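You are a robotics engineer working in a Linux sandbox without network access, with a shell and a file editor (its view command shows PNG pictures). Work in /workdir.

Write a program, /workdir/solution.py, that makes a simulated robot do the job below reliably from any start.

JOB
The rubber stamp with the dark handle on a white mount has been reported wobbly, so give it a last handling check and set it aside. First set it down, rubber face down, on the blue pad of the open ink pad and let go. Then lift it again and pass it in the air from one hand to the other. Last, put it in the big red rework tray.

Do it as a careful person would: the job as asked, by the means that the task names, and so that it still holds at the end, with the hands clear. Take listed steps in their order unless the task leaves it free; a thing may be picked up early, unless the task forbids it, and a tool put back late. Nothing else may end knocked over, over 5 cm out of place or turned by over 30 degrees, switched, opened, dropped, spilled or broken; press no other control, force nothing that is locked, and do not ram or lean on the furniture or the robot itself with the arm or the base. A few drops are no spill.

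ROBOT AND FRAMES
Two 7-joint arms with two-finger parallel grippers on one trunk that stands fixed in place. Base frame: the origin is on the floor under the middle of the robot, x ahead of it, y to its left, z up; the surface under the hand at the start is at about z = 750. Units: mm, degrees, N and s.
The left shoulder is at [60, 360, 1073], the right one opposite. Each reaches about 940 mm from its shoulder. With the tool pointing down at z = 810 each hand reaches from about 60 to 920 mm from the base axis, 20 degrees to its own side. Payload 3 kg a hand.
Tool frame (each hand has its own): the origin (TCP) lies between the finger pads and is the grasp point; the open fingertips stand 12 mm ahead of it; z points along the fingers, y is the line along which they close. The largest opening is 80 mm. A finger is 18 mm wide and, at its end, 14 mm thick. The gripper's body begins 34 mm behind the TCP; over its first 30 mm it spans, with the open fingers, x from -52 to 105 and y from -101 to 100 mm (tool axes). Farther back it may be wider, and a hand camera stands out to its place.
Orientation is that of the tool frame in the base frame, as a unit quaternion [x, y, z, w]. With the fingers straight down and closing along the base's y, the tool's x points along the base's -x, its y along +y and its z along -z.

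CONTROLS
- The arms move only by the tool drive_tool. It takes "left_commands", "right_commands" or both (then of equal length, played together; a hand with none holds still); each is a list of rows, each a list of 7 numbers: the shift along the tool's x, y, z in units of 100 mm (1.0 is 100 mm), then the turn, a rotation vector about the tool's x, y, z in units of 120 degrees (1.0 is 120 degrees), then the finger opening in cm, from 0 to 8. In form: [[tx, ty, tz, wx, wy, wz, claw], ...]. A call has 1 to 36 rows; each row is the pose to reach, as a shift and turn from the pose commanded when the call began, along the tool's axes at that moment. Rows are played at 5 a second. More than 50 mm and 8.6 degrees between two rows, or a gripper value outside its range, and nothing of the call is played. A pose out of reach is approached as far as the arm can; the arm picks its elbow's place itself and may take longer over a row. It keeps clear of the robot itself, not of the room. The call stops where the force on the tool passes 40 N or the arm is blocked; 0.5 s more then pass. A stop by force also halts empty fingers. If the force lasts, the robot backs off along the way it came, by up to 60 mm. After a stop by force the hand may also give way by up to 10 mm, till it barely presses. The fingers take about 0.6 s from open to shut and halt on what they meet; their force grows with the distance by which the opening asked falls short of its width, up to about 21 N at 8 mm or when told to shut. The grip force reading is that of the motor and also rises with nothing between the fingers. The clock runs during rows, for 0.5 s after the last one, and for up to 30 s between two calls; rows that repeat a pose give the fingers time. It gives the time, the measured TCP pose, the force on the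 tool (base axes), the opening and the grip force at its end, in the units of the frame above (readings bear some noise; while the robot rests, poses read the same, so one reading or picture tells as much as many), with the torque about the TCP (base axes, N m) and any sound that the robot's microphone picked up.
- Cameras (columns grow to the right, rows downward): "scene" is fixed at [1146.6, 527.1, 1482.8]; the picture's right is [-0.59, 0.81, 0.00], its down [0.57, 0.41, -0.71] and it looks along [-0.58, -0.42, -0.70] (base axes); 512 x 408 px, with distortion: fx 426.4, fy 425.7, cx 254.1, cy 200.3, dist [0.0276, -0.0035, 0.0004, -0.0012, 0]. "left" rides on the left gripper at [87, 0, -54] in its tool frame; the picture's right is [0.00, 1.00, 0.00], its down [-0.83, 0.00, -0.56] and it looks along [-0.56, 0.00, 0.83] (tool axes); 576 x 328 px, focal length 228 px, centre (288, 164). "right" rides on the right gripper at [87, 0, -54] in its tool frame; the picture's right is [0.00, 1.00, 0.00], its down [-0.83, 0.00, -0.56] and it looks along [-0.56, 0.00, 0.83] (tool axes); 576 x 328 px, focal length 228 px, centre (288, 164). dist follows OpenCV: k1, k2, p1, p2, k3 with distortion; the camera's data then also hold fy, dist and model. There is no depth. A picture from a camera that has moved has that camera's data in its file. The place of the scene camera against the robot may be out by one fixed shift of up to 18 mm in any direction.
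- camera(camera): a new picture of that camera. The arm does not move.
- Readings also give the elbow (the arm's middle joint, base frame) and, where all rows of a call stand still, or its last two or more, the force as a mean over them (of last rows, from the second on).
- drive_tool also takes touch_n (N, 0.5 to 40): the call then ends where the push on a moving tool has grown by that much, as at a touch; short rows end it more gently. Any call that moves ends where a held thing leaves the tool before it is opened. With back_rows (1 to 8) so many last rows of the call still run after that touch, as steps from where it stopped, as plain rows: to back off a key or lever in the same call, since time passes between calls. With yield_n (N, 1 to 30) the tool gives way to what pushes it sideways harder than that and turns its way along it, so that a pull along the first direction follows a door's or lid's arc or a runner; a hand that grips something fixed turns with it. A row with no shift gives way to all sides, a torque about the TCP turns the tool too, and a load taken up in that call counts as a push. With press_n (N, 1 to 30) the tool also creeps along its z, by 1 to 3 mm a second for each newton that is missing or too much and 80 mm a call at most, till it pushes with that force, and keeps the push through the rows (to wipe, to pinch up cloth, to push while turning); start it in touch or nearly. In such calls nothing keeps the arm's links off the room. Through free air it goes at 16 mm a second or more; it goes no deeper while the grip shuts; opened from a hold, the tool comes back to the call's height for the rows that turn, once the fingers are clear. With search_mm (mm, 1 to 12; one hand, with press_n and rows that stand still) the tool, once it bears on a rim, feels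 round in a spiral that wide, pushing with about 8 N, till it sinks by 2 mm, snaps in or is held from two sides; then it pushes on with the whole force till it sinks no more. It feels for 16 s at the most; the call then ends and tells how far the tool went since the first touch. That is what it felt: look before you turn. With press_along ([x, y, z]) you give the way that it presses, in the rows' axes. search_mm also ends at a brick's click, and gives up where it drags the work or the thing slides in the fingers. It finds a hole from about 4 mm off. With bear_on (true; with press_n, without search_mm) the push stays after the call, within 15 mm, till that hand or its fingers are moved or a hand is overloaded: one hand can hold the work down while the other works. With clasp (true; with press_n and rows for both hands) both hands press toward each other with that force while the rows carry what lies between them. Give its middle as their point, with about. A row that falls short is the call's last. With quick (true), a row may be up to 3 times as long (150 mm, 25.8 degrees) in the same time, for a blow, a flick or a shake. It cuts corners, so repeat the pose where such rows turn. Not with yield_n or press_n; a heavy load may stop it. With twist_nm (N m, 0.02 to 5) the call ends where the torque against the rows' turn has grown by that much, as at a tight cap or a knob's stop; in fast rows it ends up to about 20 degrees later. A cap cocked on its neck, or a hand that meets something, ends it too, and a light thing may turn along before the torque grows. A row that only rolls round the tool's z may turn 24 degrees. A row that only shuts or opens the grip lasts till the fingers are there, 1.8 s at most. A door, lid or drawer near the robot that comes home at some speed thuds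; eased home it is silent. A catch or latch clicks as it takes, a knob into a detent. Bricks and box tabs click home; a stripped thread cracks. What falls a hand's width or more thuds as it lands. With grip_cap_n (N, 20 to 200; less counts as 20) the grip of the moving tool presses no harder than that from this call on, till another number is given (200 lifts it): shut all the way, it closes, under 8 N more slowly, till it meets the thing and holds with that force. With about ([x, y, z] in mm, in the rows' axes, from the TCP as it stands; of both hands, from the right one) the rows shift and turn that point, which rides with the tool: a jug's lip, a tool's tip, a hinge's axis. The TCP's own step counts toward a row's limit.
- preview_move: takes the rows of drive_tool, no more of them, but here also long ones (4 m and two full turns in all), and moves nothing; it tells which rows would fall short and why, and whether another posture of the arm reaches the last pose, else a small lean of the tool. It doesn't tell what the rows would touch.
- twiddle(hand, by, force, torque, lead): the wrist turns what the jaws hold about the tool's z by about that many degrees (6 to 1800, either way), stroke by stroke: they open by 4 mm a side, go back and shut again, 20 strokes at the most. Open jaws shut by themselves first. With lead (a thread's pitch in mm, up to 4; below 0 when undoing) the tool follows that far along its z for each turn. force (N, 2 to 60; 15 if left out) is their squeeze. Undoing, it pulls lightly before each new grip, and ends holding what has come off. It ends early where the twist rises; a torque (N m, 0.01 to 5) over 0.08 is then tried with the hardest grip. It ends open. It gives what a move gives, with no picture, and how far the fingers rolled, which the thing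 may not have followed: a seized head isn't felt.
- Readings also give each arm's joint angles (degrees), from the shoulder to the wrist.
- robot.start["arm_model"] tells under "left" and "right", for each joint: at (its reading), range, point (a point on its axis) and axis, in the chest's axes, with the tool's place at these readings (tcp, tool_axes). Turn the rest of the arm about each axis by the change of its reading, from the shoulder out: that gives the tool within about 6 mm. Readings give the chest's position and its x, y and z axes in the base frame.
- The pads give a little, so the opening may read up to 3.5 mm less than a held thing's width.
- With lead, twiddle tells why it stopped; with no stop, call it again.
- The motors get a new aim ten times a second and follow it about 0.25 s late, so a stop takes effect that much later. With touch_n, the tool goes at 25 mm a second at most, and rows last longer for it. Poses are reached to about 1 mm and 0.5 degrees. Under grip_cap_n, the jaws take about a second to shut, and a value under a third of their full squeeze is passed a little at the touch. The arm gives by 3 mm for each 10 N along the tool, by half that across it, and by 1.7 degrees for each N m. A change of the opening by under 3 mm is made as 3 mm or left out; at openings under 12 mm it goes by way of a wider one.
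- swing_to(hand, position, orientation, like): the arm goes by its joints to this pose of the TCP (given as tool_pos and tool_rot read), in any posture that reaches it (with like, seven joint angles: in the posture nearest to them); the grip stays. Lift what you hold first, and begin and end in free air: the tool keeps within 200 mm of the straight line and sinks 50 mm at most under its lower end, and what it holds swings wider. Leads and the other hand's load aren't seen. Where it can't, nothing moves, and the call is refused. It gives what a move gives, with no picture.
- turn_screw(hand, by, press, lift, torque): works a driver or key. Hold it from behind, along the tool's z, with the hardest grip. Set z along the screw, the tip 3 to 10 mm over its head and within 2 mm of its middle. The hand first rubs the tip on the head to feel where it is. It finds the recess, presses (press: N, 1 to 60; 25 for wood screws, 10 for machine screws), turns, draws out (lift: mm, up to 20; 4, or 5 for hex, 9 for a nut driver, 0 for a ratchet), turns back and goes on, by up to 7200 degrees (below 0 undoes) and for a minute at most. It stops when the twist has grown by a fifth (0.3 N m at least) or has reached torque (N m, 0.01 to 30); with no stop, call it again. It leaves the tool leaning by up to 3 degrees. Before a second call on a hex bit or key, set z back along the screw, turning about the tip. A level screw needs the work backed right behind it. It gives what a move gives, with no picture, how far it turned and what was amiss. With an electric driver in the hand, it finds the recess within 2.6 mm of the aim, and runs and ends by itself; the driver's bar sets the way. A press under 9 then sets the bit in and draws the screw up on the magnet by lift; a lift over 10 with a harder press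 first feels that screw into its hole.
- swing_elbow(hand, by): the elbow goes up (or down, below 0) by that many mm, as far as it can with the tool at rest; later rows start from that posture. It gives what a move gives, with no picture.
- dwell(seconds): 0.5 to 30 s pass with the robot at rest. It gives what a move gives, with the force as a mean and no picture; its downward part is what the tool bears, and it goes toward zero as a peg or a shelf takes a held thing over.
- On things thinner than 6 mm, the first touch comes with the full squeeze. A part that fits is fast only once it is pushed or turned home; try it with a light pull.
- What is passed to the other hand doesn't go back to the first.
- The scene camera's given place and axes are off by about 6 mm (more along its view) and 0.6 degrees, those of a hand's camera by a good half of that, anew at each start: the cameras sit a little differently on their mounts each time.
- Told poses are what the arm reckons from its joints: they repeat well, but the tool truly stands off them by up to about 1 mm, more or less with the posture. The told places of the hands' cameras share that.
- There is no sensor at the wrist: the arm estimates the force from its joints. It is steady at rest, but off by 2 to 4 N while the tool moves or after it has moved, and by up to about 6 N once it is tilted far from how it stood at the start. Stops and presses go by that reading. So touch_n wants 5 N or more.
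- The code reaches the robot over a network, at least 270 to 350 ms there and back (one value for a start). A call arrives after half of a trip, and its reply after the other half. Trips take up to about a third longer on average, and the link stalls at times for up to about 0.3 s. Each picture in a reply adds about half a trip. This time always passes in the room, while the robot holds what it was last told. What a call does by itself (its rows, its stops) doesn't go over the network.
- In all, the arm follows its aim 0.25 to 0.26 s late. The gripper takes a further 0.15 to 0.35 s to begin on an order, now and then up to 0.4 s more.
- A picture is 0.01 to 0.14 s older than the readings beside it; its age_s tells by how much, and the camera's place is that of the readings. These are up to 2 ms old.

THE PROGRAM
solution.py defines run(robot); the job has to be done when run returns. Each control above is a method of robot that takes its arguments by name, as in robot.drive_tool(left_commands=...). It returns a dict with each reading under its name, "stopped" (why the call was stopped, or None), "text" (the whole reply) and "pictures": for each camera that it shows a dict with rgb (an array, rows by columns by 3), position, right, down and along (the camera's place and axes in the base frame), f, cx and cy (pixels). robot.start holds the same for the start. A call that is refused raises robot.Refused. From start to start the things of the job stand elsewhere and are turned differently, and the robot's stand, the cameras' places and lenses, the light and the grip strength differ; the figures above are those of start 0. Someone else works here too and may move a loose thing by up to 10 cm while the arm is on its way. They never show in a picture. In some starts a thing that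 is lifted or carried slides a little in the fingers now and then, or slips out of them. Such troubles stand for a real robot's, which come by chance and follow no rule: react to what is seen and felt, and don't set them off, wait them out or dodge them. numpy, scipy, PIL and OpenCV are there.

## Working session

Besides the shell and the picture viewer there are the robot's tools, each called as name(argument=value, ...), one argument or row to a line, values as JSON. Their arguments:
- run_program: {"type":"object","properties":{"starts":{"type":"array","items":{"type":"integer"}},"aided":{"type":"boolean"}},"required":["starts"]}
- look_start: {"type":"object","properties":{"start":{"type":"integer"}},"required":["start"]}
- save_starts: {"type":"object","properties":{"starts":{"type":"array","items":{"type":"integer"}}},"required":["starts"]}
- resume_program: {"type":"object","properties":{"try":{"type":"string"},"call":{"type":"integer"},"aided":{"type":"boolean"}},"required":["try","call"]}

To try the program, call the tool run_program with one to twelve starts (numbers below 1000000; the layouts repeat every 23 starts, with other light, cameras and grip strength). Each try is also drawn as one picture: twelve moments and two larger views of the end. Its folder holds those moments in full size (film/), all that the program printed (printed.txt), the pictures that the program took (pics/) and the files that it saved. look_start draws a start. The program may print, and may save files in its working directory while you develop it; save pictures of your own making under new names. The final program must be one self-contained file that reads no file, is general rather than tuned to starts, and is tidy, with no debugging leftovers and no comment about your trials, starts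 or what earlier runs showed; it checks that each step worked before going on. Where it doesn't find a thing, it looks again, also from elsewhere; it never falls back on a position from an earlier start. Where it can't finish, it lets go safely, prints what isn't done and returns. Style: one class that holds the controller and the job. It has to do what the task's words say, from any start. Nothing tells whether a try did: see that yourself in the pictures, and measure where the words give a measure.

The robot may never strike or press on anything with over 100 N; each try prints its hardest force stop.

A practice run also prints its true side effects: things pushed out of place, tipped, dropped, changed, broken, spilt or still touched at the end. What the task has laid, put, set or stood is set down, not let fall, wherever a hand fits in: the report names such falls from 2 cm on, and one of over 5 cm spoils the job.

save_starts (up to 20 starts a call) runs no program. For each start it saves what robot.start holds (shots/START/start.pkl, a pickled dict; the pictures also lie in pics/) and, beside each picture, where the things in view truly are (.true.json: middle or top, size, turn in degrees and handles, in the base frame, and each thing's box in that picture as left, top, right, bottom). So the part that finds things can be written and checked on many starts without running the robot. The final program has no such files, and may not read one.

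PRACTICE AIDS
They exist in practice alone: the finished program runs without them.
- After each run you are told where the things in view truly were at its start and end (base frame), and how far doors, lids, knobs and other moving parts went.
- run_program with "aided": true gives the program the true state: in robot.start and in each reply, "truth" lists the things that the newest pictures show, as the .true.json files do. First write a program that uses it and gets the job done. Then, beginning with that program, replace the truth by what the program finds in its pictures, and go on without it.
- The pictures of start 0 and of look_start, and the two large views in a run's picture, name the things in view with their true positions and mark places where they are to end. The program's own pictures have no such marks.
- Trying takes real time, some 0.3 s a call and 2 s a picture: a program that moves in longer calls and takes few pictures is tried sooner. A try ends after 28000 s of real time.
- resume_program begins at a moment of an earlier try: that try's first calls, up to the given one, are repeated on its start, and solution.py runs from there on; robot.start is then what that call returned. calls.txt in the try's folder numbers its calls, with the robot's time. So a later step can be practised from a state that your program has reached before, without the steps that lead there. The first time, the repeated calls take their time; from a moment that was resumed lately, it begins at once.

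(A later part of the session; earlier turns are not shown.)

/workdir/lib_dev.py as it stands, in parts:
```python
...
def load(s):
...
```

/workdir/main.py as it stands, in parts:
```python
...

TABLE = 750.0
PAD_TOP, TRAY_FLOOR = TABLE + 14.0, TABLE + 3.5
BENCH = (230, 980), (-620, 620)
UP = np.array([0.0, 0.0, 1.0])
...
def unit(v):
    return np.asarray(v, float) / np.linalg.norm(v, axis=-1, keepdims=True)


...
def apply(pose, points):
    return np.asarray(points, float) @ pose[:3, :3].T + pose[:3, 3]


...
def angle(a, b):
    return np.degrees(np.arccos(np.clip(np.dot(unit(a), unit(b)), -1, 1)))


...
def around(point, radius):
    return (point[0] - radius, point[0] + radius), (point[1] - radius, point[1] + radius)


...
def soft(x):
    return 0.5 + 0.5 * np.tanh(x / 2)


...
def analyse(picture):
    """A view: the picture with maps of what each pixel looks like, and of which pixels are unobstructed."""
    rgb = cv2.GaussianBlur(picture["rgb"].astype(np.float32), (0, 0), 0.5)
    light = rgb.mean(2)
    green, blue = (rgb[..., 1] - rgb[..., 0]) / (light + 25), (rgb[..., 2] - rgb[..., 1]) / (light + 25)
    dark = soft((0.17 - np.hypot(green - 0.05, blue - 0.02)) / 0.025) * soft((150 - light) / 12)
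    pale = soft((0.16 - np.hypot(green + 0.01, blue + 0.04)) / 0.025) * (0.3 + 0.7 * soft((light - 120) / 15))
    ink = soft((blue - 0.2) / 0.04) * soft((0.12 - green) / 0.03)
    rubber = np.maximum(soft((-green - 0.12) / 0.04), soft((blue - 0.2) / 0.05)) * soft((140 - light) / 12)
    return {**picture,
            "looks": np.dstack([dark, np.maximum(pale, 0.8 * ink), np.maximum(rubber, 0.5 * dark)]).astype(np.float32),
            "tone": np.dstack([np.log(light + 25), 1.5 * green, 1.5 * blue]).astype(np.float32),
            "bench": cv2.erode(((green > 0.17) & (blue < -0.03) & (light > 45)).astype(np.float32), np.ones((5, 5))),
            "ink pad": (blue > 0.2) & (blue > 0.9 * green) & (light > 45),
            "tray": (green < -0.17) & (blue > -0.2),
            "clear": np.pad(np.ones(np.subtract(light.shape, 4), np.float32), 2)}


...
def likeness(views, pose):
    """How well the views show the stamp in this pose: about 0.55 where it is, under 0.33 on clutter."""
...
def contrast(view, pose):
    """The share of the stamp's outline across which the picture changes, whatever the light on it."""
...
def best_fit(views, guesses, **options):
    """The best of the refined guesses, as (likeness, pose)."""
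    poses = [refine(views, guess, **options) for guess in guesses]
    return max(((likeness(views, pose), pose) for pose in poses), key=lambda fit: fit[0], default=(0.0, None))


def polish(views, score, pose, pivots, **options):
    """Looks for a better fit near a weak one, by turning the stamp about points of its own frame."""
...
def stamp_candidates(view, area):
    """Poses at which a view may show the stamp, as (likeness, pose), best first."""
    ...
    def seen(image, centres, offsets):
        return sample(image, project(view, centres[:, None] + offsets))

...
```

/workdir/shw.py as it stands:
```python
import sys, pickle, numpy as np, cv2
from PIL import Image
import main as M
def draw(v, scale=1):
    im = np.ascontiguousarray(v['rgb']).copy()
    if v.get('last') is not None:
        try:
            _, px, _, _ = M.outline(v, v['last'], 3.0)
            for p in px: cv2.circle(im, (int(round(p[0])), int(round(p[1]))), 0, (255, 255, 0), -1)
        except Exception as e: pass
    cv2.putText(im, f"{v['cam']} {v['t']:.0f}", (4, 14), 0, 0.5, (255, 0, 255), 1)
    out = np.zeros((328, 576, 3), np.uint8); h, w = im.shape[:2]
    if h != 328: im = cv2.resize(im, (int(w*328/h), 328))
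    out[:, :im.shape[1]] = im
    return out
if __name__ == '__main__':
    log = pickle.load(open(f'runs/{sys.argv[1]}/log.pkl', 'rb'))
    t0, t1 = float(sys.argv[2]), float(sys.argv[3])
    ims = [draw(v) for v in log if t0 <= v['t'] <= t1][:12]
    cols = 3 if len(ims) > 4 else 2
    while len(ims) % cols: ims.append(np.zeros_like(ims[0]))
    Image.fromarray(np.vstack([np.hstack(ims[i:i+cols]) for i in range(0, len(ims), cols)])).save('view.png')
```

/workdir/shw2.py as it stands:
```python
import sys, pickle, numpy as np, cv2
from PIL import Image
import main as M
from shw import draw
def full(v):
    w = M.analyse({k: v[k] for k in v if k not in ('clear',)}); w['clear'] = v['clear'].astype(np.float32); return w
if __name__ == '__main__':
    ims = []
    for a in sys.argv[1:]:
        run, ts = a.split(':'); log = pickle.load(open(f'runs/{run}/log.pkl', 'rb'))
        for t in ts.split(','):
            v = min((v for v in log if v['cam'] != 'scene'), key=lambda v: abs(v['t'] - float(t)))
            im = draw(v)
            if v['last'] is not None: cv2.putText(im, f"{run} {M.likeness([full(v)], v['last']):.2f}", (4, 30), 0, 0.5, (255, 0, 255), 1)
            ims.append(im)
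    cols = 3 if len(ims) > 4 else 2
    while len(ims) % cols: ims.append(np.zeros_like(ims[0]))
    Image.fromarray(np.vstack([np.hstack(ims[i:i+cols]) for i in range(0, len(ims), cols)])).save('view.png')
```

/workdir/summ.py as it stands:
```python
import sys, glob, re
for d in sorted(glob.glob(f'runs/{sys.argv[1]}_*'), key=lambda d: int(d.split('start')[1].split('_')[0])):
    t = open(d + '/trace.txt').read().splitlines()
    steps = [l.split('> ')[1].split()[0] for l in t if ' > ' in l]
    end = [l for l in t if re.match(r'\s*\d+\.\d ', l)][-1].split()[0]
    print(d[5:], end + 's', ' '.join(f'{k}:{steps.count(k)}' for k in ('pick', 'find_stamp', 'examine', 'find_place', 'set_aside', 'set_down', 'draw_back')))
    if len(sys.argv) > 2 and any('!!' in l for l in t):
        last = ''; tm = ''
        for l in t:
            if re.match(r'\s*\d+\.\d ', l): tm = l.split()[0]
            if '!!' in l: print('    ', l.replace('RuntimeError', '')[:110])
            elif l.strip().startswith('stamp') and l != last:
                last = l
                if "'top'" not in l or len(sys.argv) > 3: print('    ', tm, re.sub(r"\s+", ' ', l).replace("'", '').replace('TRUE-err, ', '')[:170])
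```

```bash
cd /workdir && python summ.py 012 v | grep -v "harness drop\|slipped out" | uniq | sed 's/(right, /(/; s/tostand, //' | cut -c1-150
```

```text
012_start23 319.0s pick:8 find_stamp:7 examine:7 find_place:1 set_aside:3 set_down:5 draw_back:3
     47.5  stamp [533.4 -19.5 762.4] tilt 89 ([0.8, -0.1, -0.2], (0.4), tilt, 89) grip (knob, lean, 20, 69, (0.41), (0.0))
     147.6  stamp [510.4 74.7 779.3] tilt 102 ([0.2, 0.8, -0.2], (-0.3), tilt, 102) grip (ends, lean, 6, -102, (0.25), (26.1))
     188.5  stamp [550.4 -57.7 762. ] tilt 89 ([1.4, -0.4, -0.5], (0.3), tilt, 89) grip (knob, lean, 10, 79, (0.73), (0.0))
     288.8  stamp [596.6 301.3 766.4] tilt 90 ([0.4, -0.1, -0.4], (0.6), tilt, 89) grip (left, faces, lean, 0, 106, (0.3), (0.0))
012_start24 510.3s pick:22 find_stamp:21 examine:21 find_place:1 set_aside:1 set_down:2 draw_back:20
     106.6  stamp [546.2 -82.4 759.9] tilt 89 ([0.1, 0.2, -2.8], (0.4), tilt, 89) grip (knob, lean, 10, 79, (0.32), (0.0))
     208.7  stamp [551. 40.7 760.7] tilt 89 ([0.3, -0.8, -1.8], (0.2), tilt, 89) grip (left, ends, lean, 1, -89, (0.06), (0.5))
      212.3 !! ('the stamp is no longer where it was')
     226.5  stamp [564.4 128.7 761. ] tilt 89 ([0.5, 0.1, -1.5], (0.2), tilt, 89) grip (left, knob, lean, 18, -71, (0.13), (3.6))
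      235.2 !! ("something is in the fingers' way")
     250.1  stamp [564.2 128. 759.3] tilt 89 ([0.4, -0.5, -2.9], (-0.2), tilt, 89) grip (left, knob, lean, 18, -71, (0.13), (4.3))
      260.0 !! ("something is in the fingers' way")
     274.8  stamp [563.9 128.5 760.9] tilt 89 ([0.0, -0.0, -1.5], (0.1), tilt, 89) grip (left, knob, lean, 35, -54, (0.2), (7.5))
      284.0 !! ("something is in the fingers' way")
     299.0  stamp [564. 128.6 760.4] tilt 89 ([0.1, 0.0, -2.0], (0.1), tilt, 89) grip (left, knob, lean, 35, -54, (0.2), (9.9))
      308.1 !! ("something is in the fingers' way")
     323.2  stamp [563.7 128.4 761.7] tilt 89 ([-0.0, -0.2, -0.8], (0.3), tilt, 89) grip (left, knob, lean, 18, -71, (0.13), (5.7))
      331.7 !! ("something is in the fingers' way")
     346.6  stamp [564. 128.4 760.9] tilt 89 ([0.2, -0.2, -1.6], (0.2), tilt, 89) grip (left, knob, lean, 35, -54, (0.21), (10.3))
      355.7 !! ("something is in the fingers' way")
     371.0  stamp [564.6 128.6 760. ] tilt 89 ([0.7, 0.0, -2.5], (0.1), tilt, 89) grip None
      371.0 !! ('the left hand cannot get at the stamp')
     385.9  stamp [563.9 128.5 760.5] tilt 89 ([0.1, -0.1, -1.8], (-0.0), tilt, 89) grip None
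      385.9 !! ('the left hand cannot get at the stamp')
     400.9  stamp [563.9 128.5 761.4] tilt 89 ([0.0, -0.0, -1.1], (0.2), tilt, 89) grip None
      400.9 !! ('the left hand cannot get at the stamp')
     415.0  stamp [564.2 128.6 760.3] tilt 89 ([0.3, -0.0, -2.3], (0.3), tilt, 89) grip None
      415.0 !! ('the left hand cannot get at the stamp')
     429.2  stamp [563.7 128.7 761.2] tilt 89 ([-0.2, 0.1, -1.1], (-0.1), tilt, 89) grip None
      429.2 !! ('the left hand cannot get at the stamp')
     443.5  stamp [563.9 128.5 760.8] tilt 89 ([0.0, -0.1, -1.3], (-0.3), tilt, 89) grip None
      443.5 !! ('the left hand cannot get at the stamp')
     458.2  stamp [564.3 128.5 760.2] tilt 89 ([0.4, -0.1, -1.9], (-0.5), tilt, 89) grip None
      458.2 !! ('the left hand cannot get at the stamp')
     472.9  stamp [563.8 128.5 761. ] tilt 89 ([-0.0, -0.1, -1.6], (0.3), tilt, 89) grip None
      472.9 !! ('the left hand cannot get at the stamp')
     487.9  stamp [564.2 128.3 760.6] tilt 89 ([0.4, -0.3, -1.9], (0.2), tilt, 89) grip None
      487.9 !! ('the left hand cannot get at the stamp')
     502.8  stamp [564. 128.2 761.2] tilt 89 ([0.1, -0.4, -1.0], (-0.2), tilt, 89) grip None
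      502.8 !! ('the left hand cannot get at the stamp')
012_start25 322.2s pick:8 find_stamp:7 examine:7 find_place:1 set_aside:3 set_down:4 draw_back:4
     50.3  stamp [ 506.4 -170.7 762.2] tilt 89 ([-1.3, -0.9, -0.0], (-0.2), tilt, 89) grip (knob, lean, 20, 69, (0.38), (0.0))
     153.1  stamp [ 440. -135.4 774.9] tilt 103 ([-0.1, -0.2, -2.7], (-0.7), tilt, 104) grip (knob, lean, 0, -103, (0.31), (4.5))
     186.1  stamp [ 455.9 -213.5 761. ] tilt 89 ([-0.8, -0.2, -1.6], (0.3), tilt, 89) grip (knob, lean, 10, 79, (0.81), (3.1))
     291.3  stamp [543.6 104.5 762.4] tilt 90 ([-0.0, -0.3, -0.3], (0.6), tilt, 89) grip (left, ends, lean, 18, -72, (0.02), (0.0))
012_start26 519.0s pick:15 find_stamp:12 examine:13 find_place:1 set_aside:6 set_down:9 draw_back:6
     47.4  stamp [475.7 -62.8 786.8] tilt 113 ([0.5, 0.7, -0.8], (-0.8), tilt, 114) grip (knob, lean, 0, -113, (0.51), (1.9))
     101.7  stamp [ 483.4 -172. 783.5] tilt 110 ([0.6, 0.6, 0.0], (-0.3), tilt, 110) grip (knob, lean, 10, 100, (0.71), (0.0))
     144.5  stamp [ 565. -150.1 782.4] tilt 109 ([-0.4, -0.1, -0.5], (-1.2), tilt, 110) grip (knob, lean, 20, 89, (0.24), (0.0))
     174.1  stamp [ 592.2 -157.2 762.2] tilt 89 ([0.9, 0.4, -0.1], (0.0), tilt, 89) grip (neck, lean, 0, -89, (0.15), (0.0))
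      177.9 !! ('the stamp is no longer where it was')
     192.1  stamp [ 534.4 -193.6 760.9] tilt 89 ([0.1, 0.8, -1.4], (-0.1), tilt, 89) grip (ends, lean, 1, -89, (0.09), (0.3))
     228.8  stamp [ 530.4 -174.8 761.3] tilt 89 ([0.9, 0.5, -1.2], (0.3), tilt, 89) grip (knob, lean, 20, 69, (0.77), (0.0))
     342.3  stamp [539.5 -70.7 762.2] tilt 90 ([1.0, -0.4, -0.7], (0.9), tilt, 89) grip (knob, lean, 10, 80, (0.66), (1.0))
     369.9  stamp [553.7 -78.1 761.7] tilt 90 ([0.9, -0.3, -1.1], (0.7), tilt, 89) grip (knob, lean, 20, 70, (0.71), (1.5))
     489.3  stamp [577. 19.7 762.1] tilt 89 ([1.6, -0.2, -0.4], (0.3), tilt, 89) grip (left, knob, lean, 0, -89, (0.03), (1.7))
012_start27 369.2s pick:9 find_stamp:8 examine:8 find_place:1 set_aside:3 set_down:5 draw_back:4
     50.0  stamp [ 488.7 -269.7 757.8] tilt 72 ([0.4, 0.3, -2.6], (-2.3), tilt, 74) grip (ends, lean, 0, -72, (0.23), (1.2))
     91.1  stamp [ 532.4 -349.9 758.7] tilt 89 ([0.4, 0.8, -3.5], (-0.2), tilt, 89) grip (knob, lean, 10, 79, (0.73), (1.2))
       98.0 !! ('the stamp is no longer where it was')
     115.1  stamp [ 479.7 -441.3 760.2] tilt 89 ([0.5, 0.2, -2.1], (-0.0), tilt, 89) grip (knob, lean, 10, 79, (0.95), (0.9))
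     227.1  stamp [ 613. -122.3 780.9] tilt 110 ([0.3, 0.0, -2.6], (-0.2), tilt, 110) grip (knob, lean, 10, 100, (0.93), (1.2))
     337.3  stamp [610.7 18. 760.2] tilt 89 ([1.0, 0.2, -2.3], (0.2), tilt, 89) grip (left, ends, lean, 1, -89, (0.02), (1.0))
012_start28 344.7s pick:10 find_stamp:9 examine:9 find_place:1 set_aside:2 set_down:4 draw_back:6
     93.7  stamp [481.9 62.6 767.3] tilt 96 ([-0.4, -0.1, -2.5], (-1.1), tilt, 97) grip (knob, lean, 20, 76, (0.79), (9.5))
      105.1 !! ("something is in the fingers' way")
     122.5  stamp [481.8 62.5 766.3] tilt 95 ([0.6, -0.2, -3.2], (-0.6), tilt, 96) grip (knob, lean, 0, -95, (0.59), (8.2))
      132.9 !! ("something is in the fingers' way")
     147.8  stamp [481.4 62.9 765.4] tilt 95 ([0.1, 0.2, -4.1], (-0.6), tilt, 96) grip (knob, lean, 0, 95, (0.69), (6.5))
      158.7 !! ("something is in the fingers' way")
     175.8  stamp [481.5 62.6 767.7] tilt 96 ([0.3, -0.2, -1.9], (-0.4), tilt, 96) grip (neck, lean, 0, 96, (0.68), (8.3))
     217.2  stamp [ 549.9 -126. 760.6] tilt 90 ([-0.6, -0.4, -2.6], (1.2), tilt, 89) grip (knob, lean, 10, 80, (0.13), (0.2))
     315.6  stamp [593.8 -27.2 775.9] tilt 104 ([0.5, 0.1, -2.1], (0.2), tilt, 104) grip (left, knob, lean, 0, -104, (0.32), (0.0))
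012_start29 2556.3s pick:8 find_stamp:20 examine:153 find_place:1 set_aside:0 set_down:1 draw_back:20
      269.9 !! ('the stamp is not found')
      439.0 !! ('the stamp is not found')
      600.0 !! ('the stamp is not found')
      747.1 !! ('the stamp is not found')
      916.8 !! ('the stamp is not found')
     1044.9 !! ('the stamp is not found')
     1176.6 !! ('the stamp is not found')
     1244.3  stamp [ 824.4 -699.6 768.7] tilt 100 grip (ends, lean, 21, -120, (0.94), (62.5))
     1256.3 !! ("something is in the fingers' way")
     1426.9 !! ('the stamp is not found')
     1585.2 !! ('the stamp is not found')
     1735.7 !! ('the stamp is not found')
     1769.2  stamp [ 821.5 -700.3 771.4] tilt 101 grip (ends, lean, 22, -122, (0.89), (56.4))
     1781.6 !! ("something is in the fingers' way")
     1817.0  stamp [ 823. -699.4 768.6] tilt 98 grip None
     1821.6 !! ('the left hand cannot get at the stamp')
     1984.2 !! ('the stamp is not found')
     2078.9  stamp [ 795.4 -695. 752. ] tilt 51 grip (knob, lean, 10, 41, (0.6), (26.6))
     2093.4 !! ('the right fingers did not close on the stamp')
     2258.8 !! ('the stamp is not found')
     2408.6 !! ('the stamp is not found')
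     2549.8  stamp [509.5 341.2 785.9] tilt 107 ([199.5, 253.4, 753.9], (-2.6), tilt, 110) grip None
     2556.3 !! ('the left hand cannot get at the stamp')
012_start30 320.3s pick:8 find_stamp:7 examine:7 find_place:1 set_aside:2 set_down:4 draw_back:4
     48.0  stamp [ 623.5 -186.3 770.2] tilt 98 ([-0.4, -1.0, -1.6], (-1.5), tilt, 99) grip (knob, lean, 20, 78, (0.45), (0.1))
     150.8  stamp [569.1 -12.2 760.1] tilt 90 ([-0.5, 0.2, -3.0], (1.2), tilt, 89) grip (knob, lean, 10, 80, (0.6), (2.1))
     260.4  stamp [786.9 430.3 767.1] tilt 89 ([1.0, 0.0, 0.6], (0.1), tilt, 89) grip (left, faces, lean, 10, 92, (0.35), (1.2))
      270.5 !! ('the stamp is no longer where it was')
     286.3  stamp [786.8 430.4 766.5] tilt 89 ([0.9, 0.2, 0.1], (-0.0), tilt, 89) grip (left, faces, lean, 18, -139, (0.7), (0.0))
012_start31 370.8s pick:8 find_stamp:7 examine:9 find_place:1 set_aside:3 set_down:5 draw_back:3
     53.6  stamp [ 533.8 -137.4 773.5] tilt 101 ([0.5, -0.2, -1.6], (-1.0), tilt, 102) grip (knob, lean, 0, -101, (0.08), (0.5))
     95.0  stamp [497.9 -52.1 760.4] tilt 88 ([0.2, 0.7, -1.5], (-0.7), tilt, 89) grip (knob, lean, 10, 78, (0.73), (0.3))
     231.4  stamp [530.9 -94.5 783.7] tilt 111 ([0.1, 0.2, -0.8], (1.4), tilt, 110) grip (knob, lean, 20, 91, (0.95), (2.4))
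     339.9  stamp [707.1 259.2 764.3] tilt 89 ([1.3, -1.5, -1.7], (-0.4), tilt, 89) grip (left, ends, lean, 0, -89, (0.19), (0.0))
012_start32 488.1s pick:11 find_stamp:11 examine:14 find_place:1 set_aside:3 set_down:4 draw_back:7
     48.4  stamp [ 491.6 -200.6 761.4] tilt 88 ([1.5, 0.6, -0.6], (-0.6), tilt, 89) grip (ends, lean, 1, -88, (0.11), (0.5))
     88.9  stamp [ 530.6 -194.5 761.5] tilt 89 ([1.7, -0.0, -0.7], (-0.3), tilt, 89) grip (knob, lean, 20, 69, (0.78), (0.0))
     239.6  stamp [568.7 16.2 786.4] tilt 114 ([0.0, 2.2, -1.3], (-0.5), tilt, 114) grip (knob, lean, 20, 94, (0.9), (5.7))
     358.6  stamp [622. 222.4 770.1] tilt 99 ([1.1, -2.1, -2.7], (9.9), tilt, 89) grip (left, neck, lean, 10, 89, (0.23), (24.7))
      365.9 !! ('the stamp is no longer where it was')
     385.5  stamp [712.5 218.6 771.1] tilt 103 ([2.6, -3.4, -4.3], (14.1), tilt, 89) grip (left, neck, lean, 20, 83, (0.36), (85.8))
      399.5 !! ("something is in the fingers' way")
     419.0  stamp [712.1 218.8 771.8] tilt 103 ([2.3, -2.0, -3.3], (13.6), tilt, 89) grip (left, knob, lean, 0, 103, (0.13), (86.4))
      431.8 !! ("something is in the fingers' way")
     450.6  stamp [711.8 218.2 772.5] tilt 102 ([2.1, -2.6, -2.4], (13.2), tilt, 89) grip (left, neck, lean, 18, -84, (0.95), (87.9))
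      466.2 !! ("something is in the fingers' way")
     488.1  stamp [713.3 218.1 771.4] tilt 104 ([3.2, -3.2, -4.9], (15.5), tilt, 89) grip None
012_start33 348.4s pick:7 find_stamp:7 examine:10 find_place:1 set_aside:2 set_down:4 draw_back:3
     106.2  stamp [ 699.6 -141.6 771.6] tilt 97 ([-0.7, 1.6, 0.1], (-1.0), tilt, 98) grip (ends, lean, 13, -97, (0.35), (1.6))
     146.7  stamp [610.7 -16.6 763.1] tilt 90 ([-0.3, 1.1, 0.2], (0.9), tilt, 89) grip (knob, lean, 20, 70, (0.77), (0.4))
     275.4  stamp [622.9 364.4 785.8] tilt 110 ([0.9, 0.6, -1.7], (-0.3), tilt, 110) grip (left, knob, lean, 10, 100, (0.74), (0.0))
012_start43 900.2s pick:23 find_stamp:23 examine:39 find_place:1 set_aside:3 set_down:4 draw_back:20
     45.8  stamp [531.1 -91.3 767.5] tilt 96 ([-0.1, 0.1, -2.2], (-0.3), tilt, 96) grip (knob, lean, 20, 76, (0.3), (2.2))
     152.2  stamp [543.7 -44.1 761.4] tilt 90 ([-0.4, 0.0, -1.4], (0.6), tilt, 89) grip (knob, lean, 10, 80, (0.12), (8.0))
      161.8 !! ("something is in the fingers' way")
     178.3  stamp [543.7 -43.4 761.2] tilt 89 ([-0.3, 0.7, -1.4], (0.4), tilt, 89) grip (ends, lean, 10, 79, (0.1), (2.7))
     219.3  stamp [ 464.4 -210.9 762.3] tilt 90 ([0.3, 0.8, -0.6], (0.8), tilt, 89) grip (knob, lean, 20, 70, (0.31), (0.0))
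     385.0  stamp [1136.7 122.6 772.4] tilt 68 ([625.3, -278.0, 11.0], (-41.5), tilt, 110) grip None
      385.0 !! ('the left hand cannot get at the stamp')
     406.0  stamp [1140. 127. 770.3] tilt 68 ([628.6, -276.2, 8.9], (-41.6), tilt, 110) grip None
      406.0 !! ('the left hand cannot get at the stamp')
      564.6 !! ('the stamp is not found')
     587.6  stamp [1126.1 89. 787.8] tilt 123 ([626.9, -291.6, -7.5], (13.4), tilt, 110) grip None
      587.6 !! ('the left hand cannot get at the stamp')
     608.4  stamp [1141.4 93.6 780.1] tilt 114 ([635.5, -291.0, -10.2], (4.4), tilt, 110) grip None
      608.4 !! ('the left hand cannot get at the stamp')
     630.1  stamp [1134.4 120.2 773.3] tilt 68 ([623.3, -278.5, 12.1], (-42.0), tilt, 110) grip None
      630.1 !! ('the left hand cannot get at the stamp')
     649.6  stamp [1123.8 86.6 787.9] tilt 123 ([625.9, -292.6, -7.4], (13.3), tilt, 110) grip None
      649.6 !! ('the left hand cannot get at the stamp')
     671.4  stamp [1142.1 119.4 771. ] tilt 69 ([630.7, -279.1, 9.2], (-40.9), tilt, 110) grip None
      671.4 !! ('the left hand cannot get at the stamp')
     692.9  stamp [1144.2 121.7 769.7] tilt 69 ([632.8, -278.3, 8.2], (-41.4), tilt, 110) grip None
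      692.9 !! ('the left hand cannot get at the stamp')
     713.4  stamp [1141.9 120. 771. ] tilt 68 ([630.7, -278.9, 9.7], (-41.7), tilt, 110) grip None
      713.4 !! ('the left hand cannot get at the stamp')
     746.3  stamp [1134.7 99.6 783.7] tilt 116 ([628.2, -287.1, -7.6], (6.1), tilt, 110) grip None
      746.3 !! ('the left hand cannot get at the stamp')
     766.1  stamp [1149.4 117.6 767. ] tilt 67 ([638.5, -280.8, 6.3], (-42.7), tilt, 110) grip None
      766.1 !! ('the left hand cannot get at the stamp')
     785.5  stamp [950.8 95. 777.6] tilt 74 ([505.3, -290.5, 13.0], (-36.2), tilt, 110) grip None
      785.5 !! ('the left hand cannot get at the stamp')
     805.9  stamp [1138.9 123.1 771.9] tilt 69 ([627.5, -277.4, 10.4], (-41.4), tilt, 110) grip None
      805.9 !! ('the left hand cannot get at the stamp')
     870.6  stamp [1144.3 121. 770.3] tilt 69 ([632.8, -279.6, 8.7], (-41.2), tilt, 110) grip None
      870.6 !! ('the left hand cannot get at the stamp')
     892.6  stamp [1136.7 97.4 782.6] tilt 118 ([631.2, -288.5, -9.7], (7.8), tilt, 110) grip None
      892.6 !! ('the left hand cannot get at the stamp')
```

```bash
cd /workdir && cat > tr.sh <<'EOF'
awk -v a=$2 -v b=$3 '$1 ~ /^[0-9]+\.[0-9]$/ {t=$1+0} t>=a && t<=b' runs/$1/trace.txt | sed -e 's/q \[[^]]*\]//; s/stopped in row/STOP/; s/(.* hand): //; s/  */ /g' | cut -c1-170; echo
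EOF
chmod +x tr.sh; ./tr.sh 012_start29 95 125 | head -40;  ./tr.sh 012_start33 275 350 | grep -v " [lr] n=" ; grep -n "!!" runs/012_start29/trace.txt | head -8; grep "!!" runs/012_start43/trace.txt | head -8
```

```text
 98.2 r n=9 at [ 354.6 -232.4 898.9] err 1.6 w 80.1 F [-1.4, 1.3, 0.3] 
 102.8 r n=10 at [ 353.4 -233.8 900.3] err 0.8 w 80.1 F [-0.9, 1.9, -1.2] 
 106.7 r n=9 at [ 353.6 -233.6 940.5] err 0.7 w 80.1 F [-1.7, 1.5, -2.1] 
 106.7 > examine right
 111.1 r n=7 at [ 338.1 -200.4 899.7] err 1.1 w 80.1 F [-1.4, 0.6, -0.4] 
 114.9 r n=10 at [ 336.1 -199.3 899.5] err 1.3 w 80.1 F [-2.4, 0.9, -0.5] 
 118.7 r n=9 at [ 337.7 -200.1 940.2] err 0.6 w 80.1 F [0.0, 2.0, -0.5] 
 118.7 > examine right
 122.9 r n=7 at [531.4 -61. 900.6] err 0.7 w 80.1 F [-2.6, -0.5, -0.4] 

 stamp [622.9 364.4 785.8] tilt 110 ('TRUE-err', [0.9, 0.6, -1.7], (-0.3), 'tilt', 110) grip ('left', 'knob', 'lean', 10, 'tostand', 100, (0.74), (0.0))
 275.4 > pick left
 stamp [622.9 364.4 785.8] tilt 110 ('TRUE-err', [0.9, 0.6, -1.7], (-0.3), 'tilt', 110) grip ('left', 'knob', 'lean', 10, 'tostand', 100, (0.74), (0.0))
 held: knob [-0.2 -0.1 4.4] axis [80.3 -0.1] x [-0.17, -0.01, 0.99] like 0.06 ('TRUE-err', [1.2, 0.3, -0.9], (-0.3), 'tilt', 110)
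 290.9 > bring_over tray 150
 held: knob [-0.2 -0.1 4.4] axis [80.3 -0.1] x [-0.17, -0.01, 0.99] like 0.1 ('TRUE-err', [0.7, 0.6, -0.9], (-0.6), 'tilt', 110)
 see tray 1.02 0.6 ([603.0, 411.0], -162)
 295.9 > set_down 753.5
 309.3 > find_stamp left
 see ink pad 0.0 0.0 None
 313.9 > examine left
 324.7 > examine left
 339.1 > examine left
 see tray 1.02 0.6 ([603.0, 411.0], -162)

26:  32.6 !! RuntimeError('harness drop')
66:  84.7 !! RuntimeError('harness drop')
131: 269.9 !! RuntimeError('the stamp is not found')
186: 439.0 !! RuntimeError('the stamp is not found')
241: 600.0 !! RuntimeError('the stamp is not found')
292: 747.1 !! RuntimeError('the stamp is not found')
347: 916.8 !! RuntimeError('the stamp is not found')
390:1044.9 !! RuntimeError('the stamp is not found')
  32.7 !! RuntimeError('harness drop')
 136.1 !! RuntimeError('harness drop')
 161.8 !! RuntimeError("something is in the fingers' way")
 310.2 !! RuntimeError('harness drop')
 385.0 !! RuntimeError('the left hand cannot get at the stamp')
 406.0 !! RuntimeError('the left hand cannot get at the stamp')
 564.6 !! RuntimeError('the stamp is not found')
 587.6 !! RuntimeError('the left hand cannot get at the stamp')
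```

```bash
cd /workdir && ./tr.sh 012_start29 78 95; ./tr.sh 012_start33 295 309; python - <<'EOF'
import pickle
for run, a, b in (('012_start29', 60, 135), ('012_start33', 280, 350), ('012_start43', 300, 390)):
    log = pickle.load(open(f'/workdir/runs/{run}/log.pkl', 'rb'))
    print(run, [(round(v['t']), v['cam'][0], v['truth'] and (v['truth']['centre'], v['truth']['tilt'])) for v in log if a < v['t'] < b][:12])
EOF
python shw2.py 012_start33:309,314,317,321,324 012_start43:315,319,323,327
```

```text
 78.4 r n=11 at [ 461.9 -116.6 821.6] err 0.5 w 59.8 F [-1.1, 1.8, 0.6] {'touch_n': 7} 
 80.8 r n=2 at [ 462. -116.6 821.9] err 0.3 w 24.9 F [-1.2, 1.8, 0.8] 
 82.2 r n=3 at [ 461.9 -117.3 867.3] err 0.8 w 24.9 F [-1.0, 0.8, -0.8] 
 held: knob [ 0.3 0.3 -1.1] axis [ 0. -0.] x [0.0, 1.0, -0.0] like 0.53 ('TRUE-err', [0.6, -1.3, -0.1], (1.0), 'tilt', 0)
 >>> harness drop inked 1 7
 84.7 r n=7 at [532.2 -75. 901.3] err 34.4 w 79.6 F [-1.2, 2.9, 0.8] 
 84.7 !! RuntimeError('harness drop')
 84.7 > draw_back
 86.3 r n=4 at [ 532.5 -113.7 959.9] err 1.1 w 0.0 F [-1.2, 2.2, -0.2] 
 88.3 > hand_over
 88.3 > find_stamp right
 92.3 r n=15 at [ 531.5 -43.7 1070.3] err 0.3 w 80.1 F [-2.3, 1.5, 0.4] 
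 see ink pad 0.98 1.0 ([460.0, -116.0], -175)
 92.3 > examine right

 295.9 l n=10 at [602.9 394.7 917.9] err 0.6 w 25.1 F [0.4, -0.3, -1.4] 
 held: knob [-0.2 -0.1 4.4] axis [80.3 -0.1] x [-0.17, -0.01, 0.99] like 0.1 ('TRUE-err', [0.7, 0.6, -0.9], (-0.6), 'tilt', 110)
 see tray 1.02 0.6 ([603.0, 411.0], -162)
 295.9 > set_down 753.5
 298.0 l n=1 at [607.7 396.8 917.6] err 0.4 w 25.1 F [-0.6, -1.0, -1.1] 
 300.0 l n=6 at [607.8 396.9 801.8] err 0.5 w 25.1 F [1.5, -0.7, -1.1] 
 302.1 l n=6 at [607.5 397.3 776.4] err 0.6 w 25.1 F [0.5, -0.6, -0.7] {'touch_n': 6} 
 304.6 l n=11 at [609.1 396.6 770.5] err 7.3 w 25.1 F [0.2, -0.6, -0.2] {'touch_n': 5} STOP 9 the force on the tool changed 
 306.3 l n=2 at [608.6 397.1 770.5] err 0.7 w 48.8 F [0.3, -0.3, -0.5] 
 307.9 l n=4 at [606.9 401.6 824.5] err 0.7 w 48.8 F [0.5, -0.4, -1.2] 

012_start29 [(63, 'r', ([461.0, -118.0, 835.0], 1)), (74, 'r', ([461.0, -116.0, 801.0], 0)), (74, 'r', ([461.0, -116.0, 801.0], 0)), (78, 'r', ([461.0, -116.0, 801.0], 0)), (82, 'r', ([461.0, -116.0, 846.0], 0)), (92, 'r', ([322.0, 121.0, 21.0], 110)), (92, 's', None), (98, 'r', ([322.0, 121.0, 21.0], 110)), (103, 'r', ([322.0, 121.0, 21.0], 110)), (107, 'r', ([322.0, 121.0, 21.0], 110)), (111, 'r', ([322.0, 121.0, 21.0], 110)), (115, 'r', ([322.0, 121.0, 21.0], 110))]
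012_start33 [(284, 'l', ([647.0, 388.0, 775.0], 110)), (287, 'l', ([647.0, 388.0, 775.0], 110)), (291, 'l', ([646.0, 388.0, 820.0], 110)), (296, 'l', ([609.0, 373.0, 922.0], 110)), (309, 'l', ([615.0, 376.0, 775.0], 110)), (314, 'l', ([615.0, 376.0, 775.0], 110)), (314, 's', ([615.0, 376.0, 775.0], 110)), (318, 'l', ([615.0, 376.0, 775.0], 110)), (322, 'l', ([615.0, 376.0, 775.0], 110)), (325, 'l', ([615.0, 376.0, 775.0], 110)), (330, 'l', ([615.0, 376.0, 775.0], 110)), (334, 'l', ([615.0, 376.0, 775.0], 110))]
012_start43 [(316, 'l', ([477.0, 402.0, 775.0], 110)), (316, 's', ([477.0, 402.0, 775.0], 110)), (321, 'l', ([477.0, 402.0, 775.0], 110)), (325, 'l', ([477.0, 402.0, 775.0], 110)), (329, 'l', ([477.0, 402.0, 775.0], 110)), (334, 'l', ([477.0, 402.0, 775.0], 110)), (338, 'l', ([477.0, 402.0, 775.0], 110)), (342, 'l', ([477.0, 402.0, 775.0], 110)), (346, 'l', ([477.0, 402.0, 775.0], 110)), (350, 'l', ([477.0, 402.0, 775.0], 110)), (354, 'l', ([477.0, 402.0, 775.0], 110)), (359, 'l', ([477.0, 402.0, 775.0], 110))]
```

View /workdir/view.png

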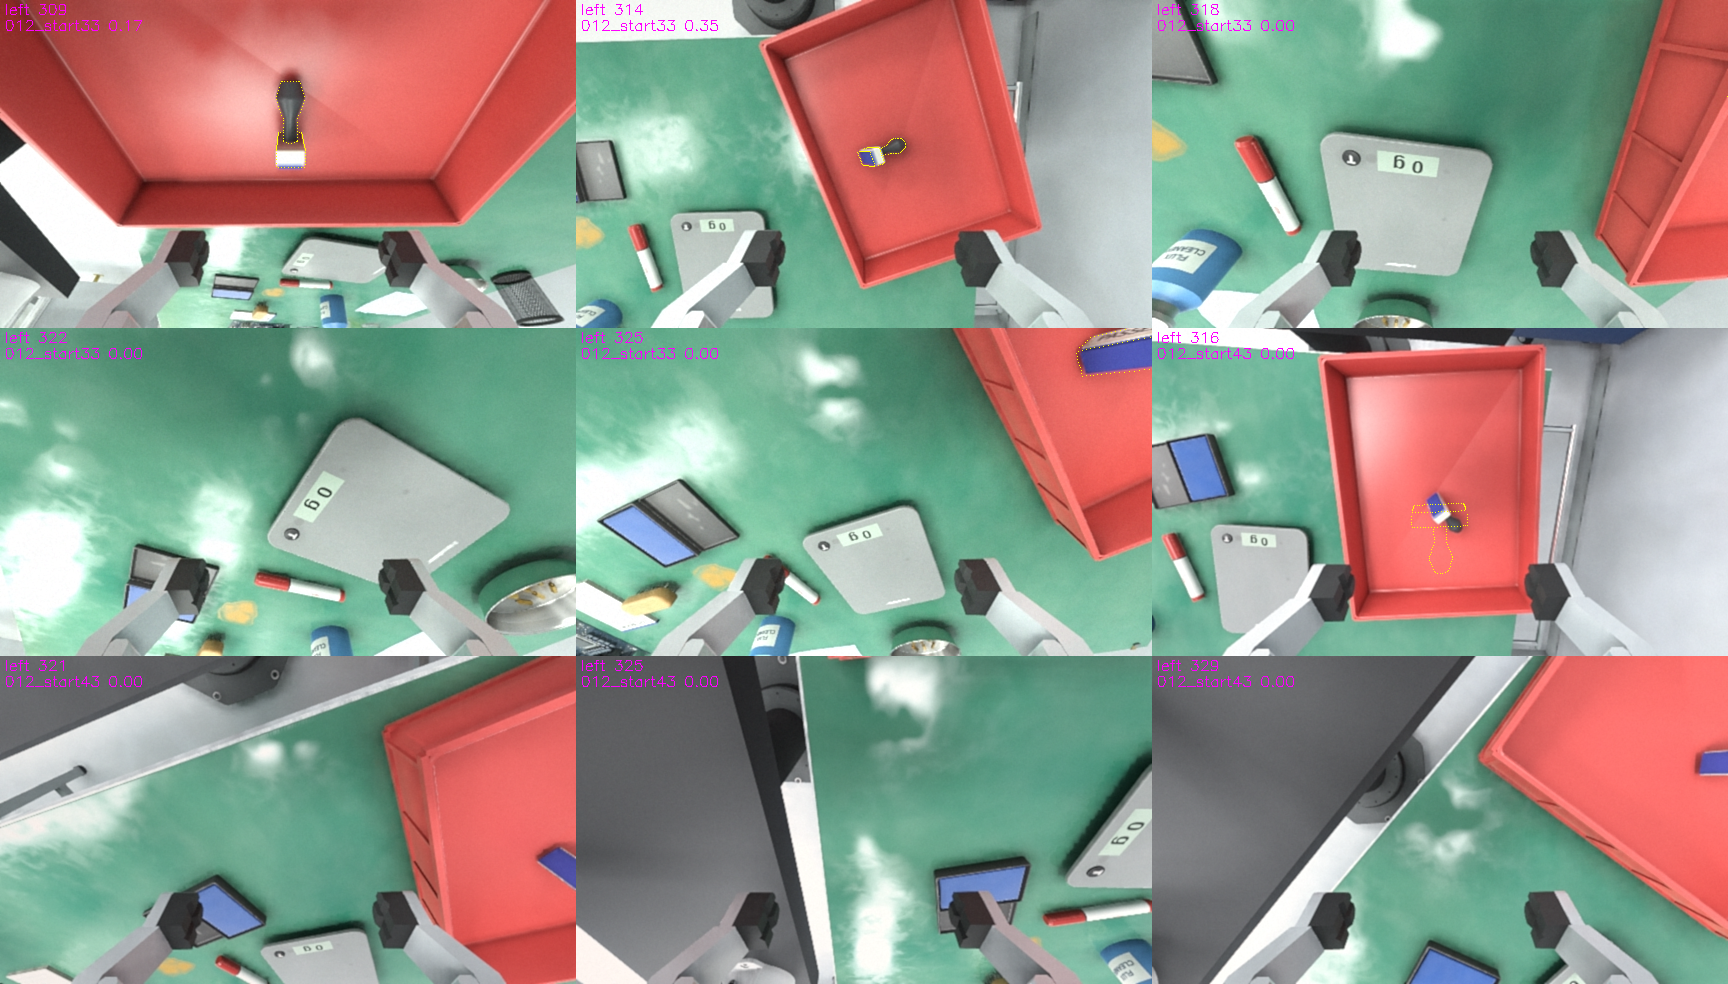

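```bash
cd /workdir && ./tr.sh 012_start24 226 236; ./tr.sh 012_start24 275 285 | grep STOP; grep "see tray" runs/012_start24/trace.txt runs/012_start32/trace.txt | head -4; python shw2.py 012_start24:222,226,231,279 012_start32:381,385 012_start28:93,100 012_start30:266
```

```text
 226.5 l n=10 at [572.5 98.7 899.5] err 0.9 w 80.0 F [0.4, 2.2, 1.3] 
 226.5 > pick left
 stamp [564.4 128.7 761. ] tilt 89 ('TRUE-err', [0.5, 0.1, -1.5], (0.2), 'tilt', 89) grip ('left', 'knob', 'lean', 18, 'tostand', -71, (0.13), (3.6))
 229.2 l n=3 at [591.7 57.9 873.5] err 1.5 w 42.0 F [-1.3, 2.2, -0.1] 
 230.5 l n=2 at [590.9 56.3 817.3] err 1.3 w 42.0 F [-2.1, 1.1, 2.0] 
 233.8 l n=11 at [587.9 68.5 782.2] err 16.3 w 42.0 F [-0.3, 0.7, 2.1] {'touch_n': 7} STOP 10 the force on the tool changed
 235.2 l n=4 at [587.6 68.6 781.9] err 16.0 w 42.1 F [0.1, 0.2, 2.1] {'touch_n': 7} STOP 3 the force on the tool changed 
 235.2 !! RuntimeError("something is in the fingers' way")
 235.2 > draw_back

 282.6 l n=12 at [589.1 62.2 783.1] err 20.3 w 41.9 F [-1.2, -0.5, 2.9] {'touch_n': 7} STOP 10 the force on the tool changed
 284.0 l n=5 at [589.3 62.2 783.1] err 20.3 w 41.9 F [-1.2, -2.3, 2.5] {'touch_n': 7} STOP 3 the force on the tool changed 
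runs/012_start24/trace.txt:         see tray 0.97 0.89 ([502.0, 323.0], -10)
runs/012_start32/trace.txt:         see tray 0.97 0.94 ([635.0, 379.0], 93)
```

View /workdir/view.png

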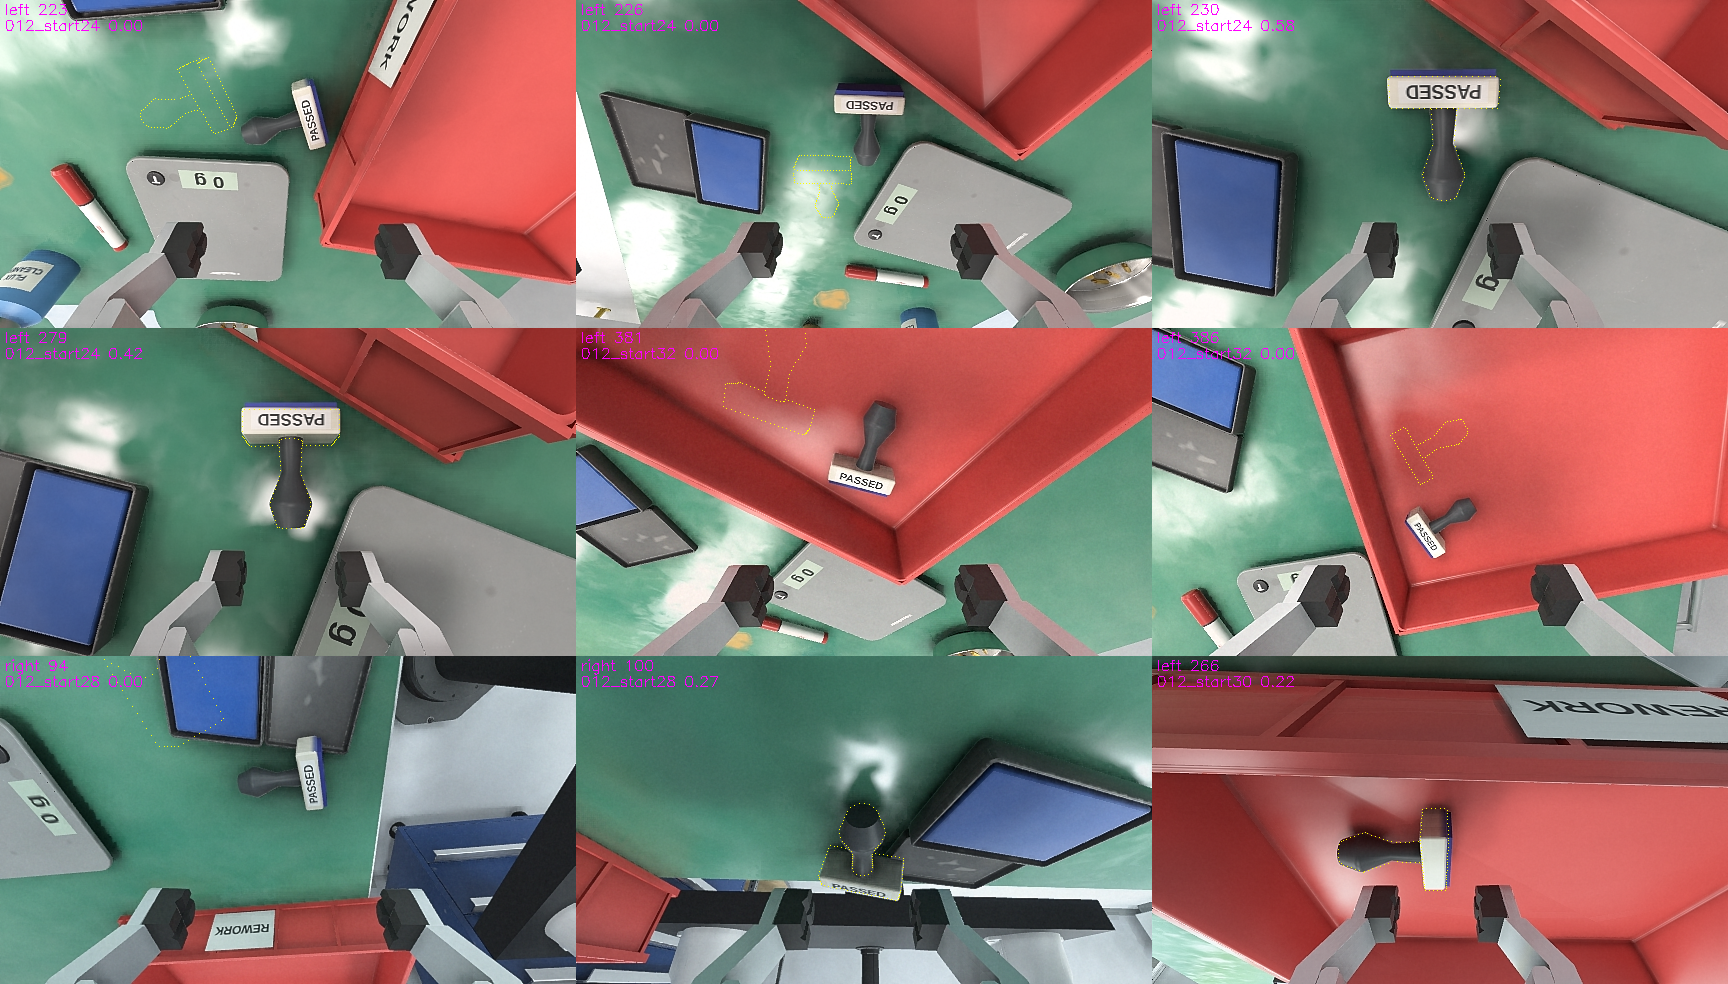

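```bash
cd /workdir && python - <<'EOF'
s = open('main.py').read()
def rep(a, b, n=1):
    global s
    assert s.count(a) == n, (a, s.count(a))
    s = s.replace(a, b)
rep('''    ink = soft((blue - 0.2) / 0.04) * soft((0.12 - green) / 0.03)
''', '''    ink = soft((blue - 0.2) / 0.04) * soft((0.12 - green) / 0.03)
    shaded = soft((-0.07 - blue) / 0.02) * soft((0.4 - np.abs(green + 0.2)) / 0.04) * soft((125 - light) / 12)
    mount = np.max([pale, 0.8 * ink, SHADE * shaded], 0)
''')
rep('np.dstack([dark, np.maximum(pale, 0.8 * ink), np.maximum', 'np.dstack([dark, mount, np.maximum')
rep('TABLE = 750.0\n', 'TABLE = 750.0\nSHADE = 0.7\n')
open('main.py', 'w').write(s)
EOF
cat > t2.py <<'EOF'
import pickle, numpy as np, glob, sys, re, os
os.environ['OMP_NUM_THREADS'] = '1'
import cv2; cv2.setNumThreads(1)
import main as M
from shw2 import full
from multiprocessing import Pool
def job(a):
    run, M.SHADE = a
    log = [v for v in pickle.load(open(run + '/log.pkl', 'rb')) if v['cam'] != 'scene']
    lines = [(float(l.split()[0]), l.split()[2]) for l in open(run + '/trace.txt') if re.match(r'\s*[\d.]+ > ', l)]
    out = []; seen = []
    for (t, name), (t1, _) in zip(lines, lines[1:]):
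        if name != 'examine': continue
        vs = [v for v in log if t < v['t'] <= t1 + 0.06 and v['position'][2] < 1060][:3]
        if len(vs) < 2: continue
        key = np.r_[vs[0]['position'], vs[1]['position']]
        if any(np.abs(key - k).max() < 25 for k in seen): continue
        seen.append(key)
        tr = [v['truth'] for v in vs if v['truth']]
        if tr and tr[0]['tilt'] < 5 and len(vs) == 2: continue
        ws = [full(v) for v in vs]
        point = vs[0]['position'] + M.unit((vs[0]['along'] * [1, 1, 0])) * 87
        guesses = [p for w in ws for _, p in M.stamp_candidates(w, M.around(point, 160))[:6]]
        s, p = M.best_fit(ws, guesses)
        if p is None: continue
        if 0.2 < s < 0.5: s, p = M.polish(ws, s, p, (M.MOUNT_MIDDLE, M.KNOB_MIDDLE))
        d = np.linalg.norm(M.apply(p, (0, 0, 37)) - tr[0]['centre']) if tr else 999
        kind = 'true' if d < 6 and abs(M.angle(p[:3, 2], M.UP) - tr[0]['tilt']) < 8 else 'wrongpose' if d < 50 else 'clutter'
        out.append((kind, run[5:], t, len(ws), round(float(s), 2), round(float(min(M.likeness([w], p) for w in ws)), 2), round(float(min(M.contrast(w, p) for w in ws)), 2), round(float(M.apply(p, M.CORNERS)[:, 2].min() - 750)), p[:2, 3].round().tolist()))
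    return out
if __name__ == '__main__':
    runs = sorted(sum([glob.glob('runs/' + a) for a in sys.argv[2:]], []))
    for shade in eval(sys.argv[1]):
        res = sum(Pool(os.cpu_count()).map(job, [(r, shade) for r in runs], 1), [])
        print('SHADE', shade)
        for kind in ('true', 'wrongpose', 'clutter'):
            a = np.array([r[4:8] for r in res if r[0] == kind])
            print(kind, len(a), *[np.percentile(a[:, k], [0, 2, 10, 50, 90, 98, 100]).round(2) for k in range(4) if len(a)], sep='\n    ')
        for r in sorted(res, key=lambda r: (r[0], -r[4])):
            if r[0] == 'true' and r[4] < 0.36 or r[0] == 'wrongpose' or r[0] == 'clutter' and r[4] > 0.27: print(*r)
EOF
nproc; time python t2.py "[0, 0.7]" '009_*' '011_*' '012_*'
```

```text
2
SHADE 0
true
    88
    [0.26 0.35 0.44 0.61 0.66 0.67 0.68]
    [0.17 0.27 0.34 0.56 0.61 0.63 0.65]
    [0.67 0.76 0.97 0.99 1.   1.   1.  ]
    [-5. -4. -4. -2.  2.  4. 14.]
wrongpose
    4
    [0.24 0.25 0.28 0.38 0.39 0.4  0.4 ]
    [0.   0.01 0.06 0.26 0.31 0.32 0.32]
    [0.   0.02 0.11 0.54 0.84 0.88 0.89]
    [-12.   -11.46  -9.3   -3.    -2.3   -2.06  -2.  ]
clutter
    50
    [0.1  0.1  0.12 0.17 0.24 0.3  0.3 ]
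    [0.   0.   0.   0.   0.13 0.2  0.24]
    [0.   0.   0.   0.14 0.33 0.5  0.51]
    [-26.   -25.02 -16.    -3.5    6.3   12.42  33.  ]
clutter 011_start15 106.8 3 0.3 0.0 0.0 12 [908.0, 121.0]
clutter 012_start29 2247.6 3 0.3 0.16 0.43 2 [508.0, 342.0]
true 012_start33 261.9 3 0.33 0.24 0.99 2 [623.0, 364.0]
true 012_start43 341.5 3 0.26 0.17 1.0 2 [453.0, 378.0]
wrongpose 011_start15 118.0 3 0.4 0.0 0.0 -2 [413.0, -51.0]
wrongpose 011_start15 132.1 3 0.38 0.3 0.72 -3 [414.0, -50.0]
wrongpose 012_start32 373.3 3 0.38 0.32 0.89 -3 [712.0, 219.0]
wrongpose 012_start32 186.0 3 0.24 0.21 0.37 -12 [564.0, -4.0]
SHADE 0.7
true
    89
    [0.26 0.35 0.43 0.6  0.65 0.67 0.67]
    [0.18 0.27 0.36 0.55 0.61 0.62 0.64]
    [0.67 0.77 0.97 0.99 1.   1.   1.  ]
    [-5. -4. -4. -2.  2.  4. 15.]
wrongpose
    3
    [0.26 0.26 0.28 0.38 0.4  0.4  0.4 ]
    [0.   0.   0.   0.   0.24 0.29 0.3 ]
    [0.   0.01 0.06 0.28 0.63 0.7  0.72]
    [-17.   -16.44 -14.2   -3.    -2.2   -2.04  -2.  ]
clutter
    50
    [0.09 0.1  0.12 0.16 0.24 0.3  0.3 ]
    [0.   0.   0.   0.   0.15 0.21 0.24]
    [0.   0.   0.   0.14 0.37 0.5  0.51]
    [-26.   -25.02 -15.1   -2.     6.3   16.34  33.  ]
clutter 011_start15 106.8 3 0.3 0.0 0.0 12 [908.0, 121.0]
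clutter 012_start29 2247.6 3 0.3 0.21 0.44 2 [508.0, 342.0]
true 012_start33 261.9 3 0.33 0.24 1.0 2 [623.0, 364.0]
true 012_start43 341.5 3 0.26 0.18 1.0 2 [453.0, 378.0]
wrongpose 011_start15 118.0 3 0.4 0.0 0.0 -2 [412.0, -51.0]
wrongpose 011_start15 132.1 3 0.38 0.3 0.72 -3 [414.0, -50.0]
wrongpose 012_start32 186.0 3 0.26 0.0 0.28 -17 [576.0, 1.0]
real	2m40.454s
user	5m2.242s
sys	0m3.424s
```

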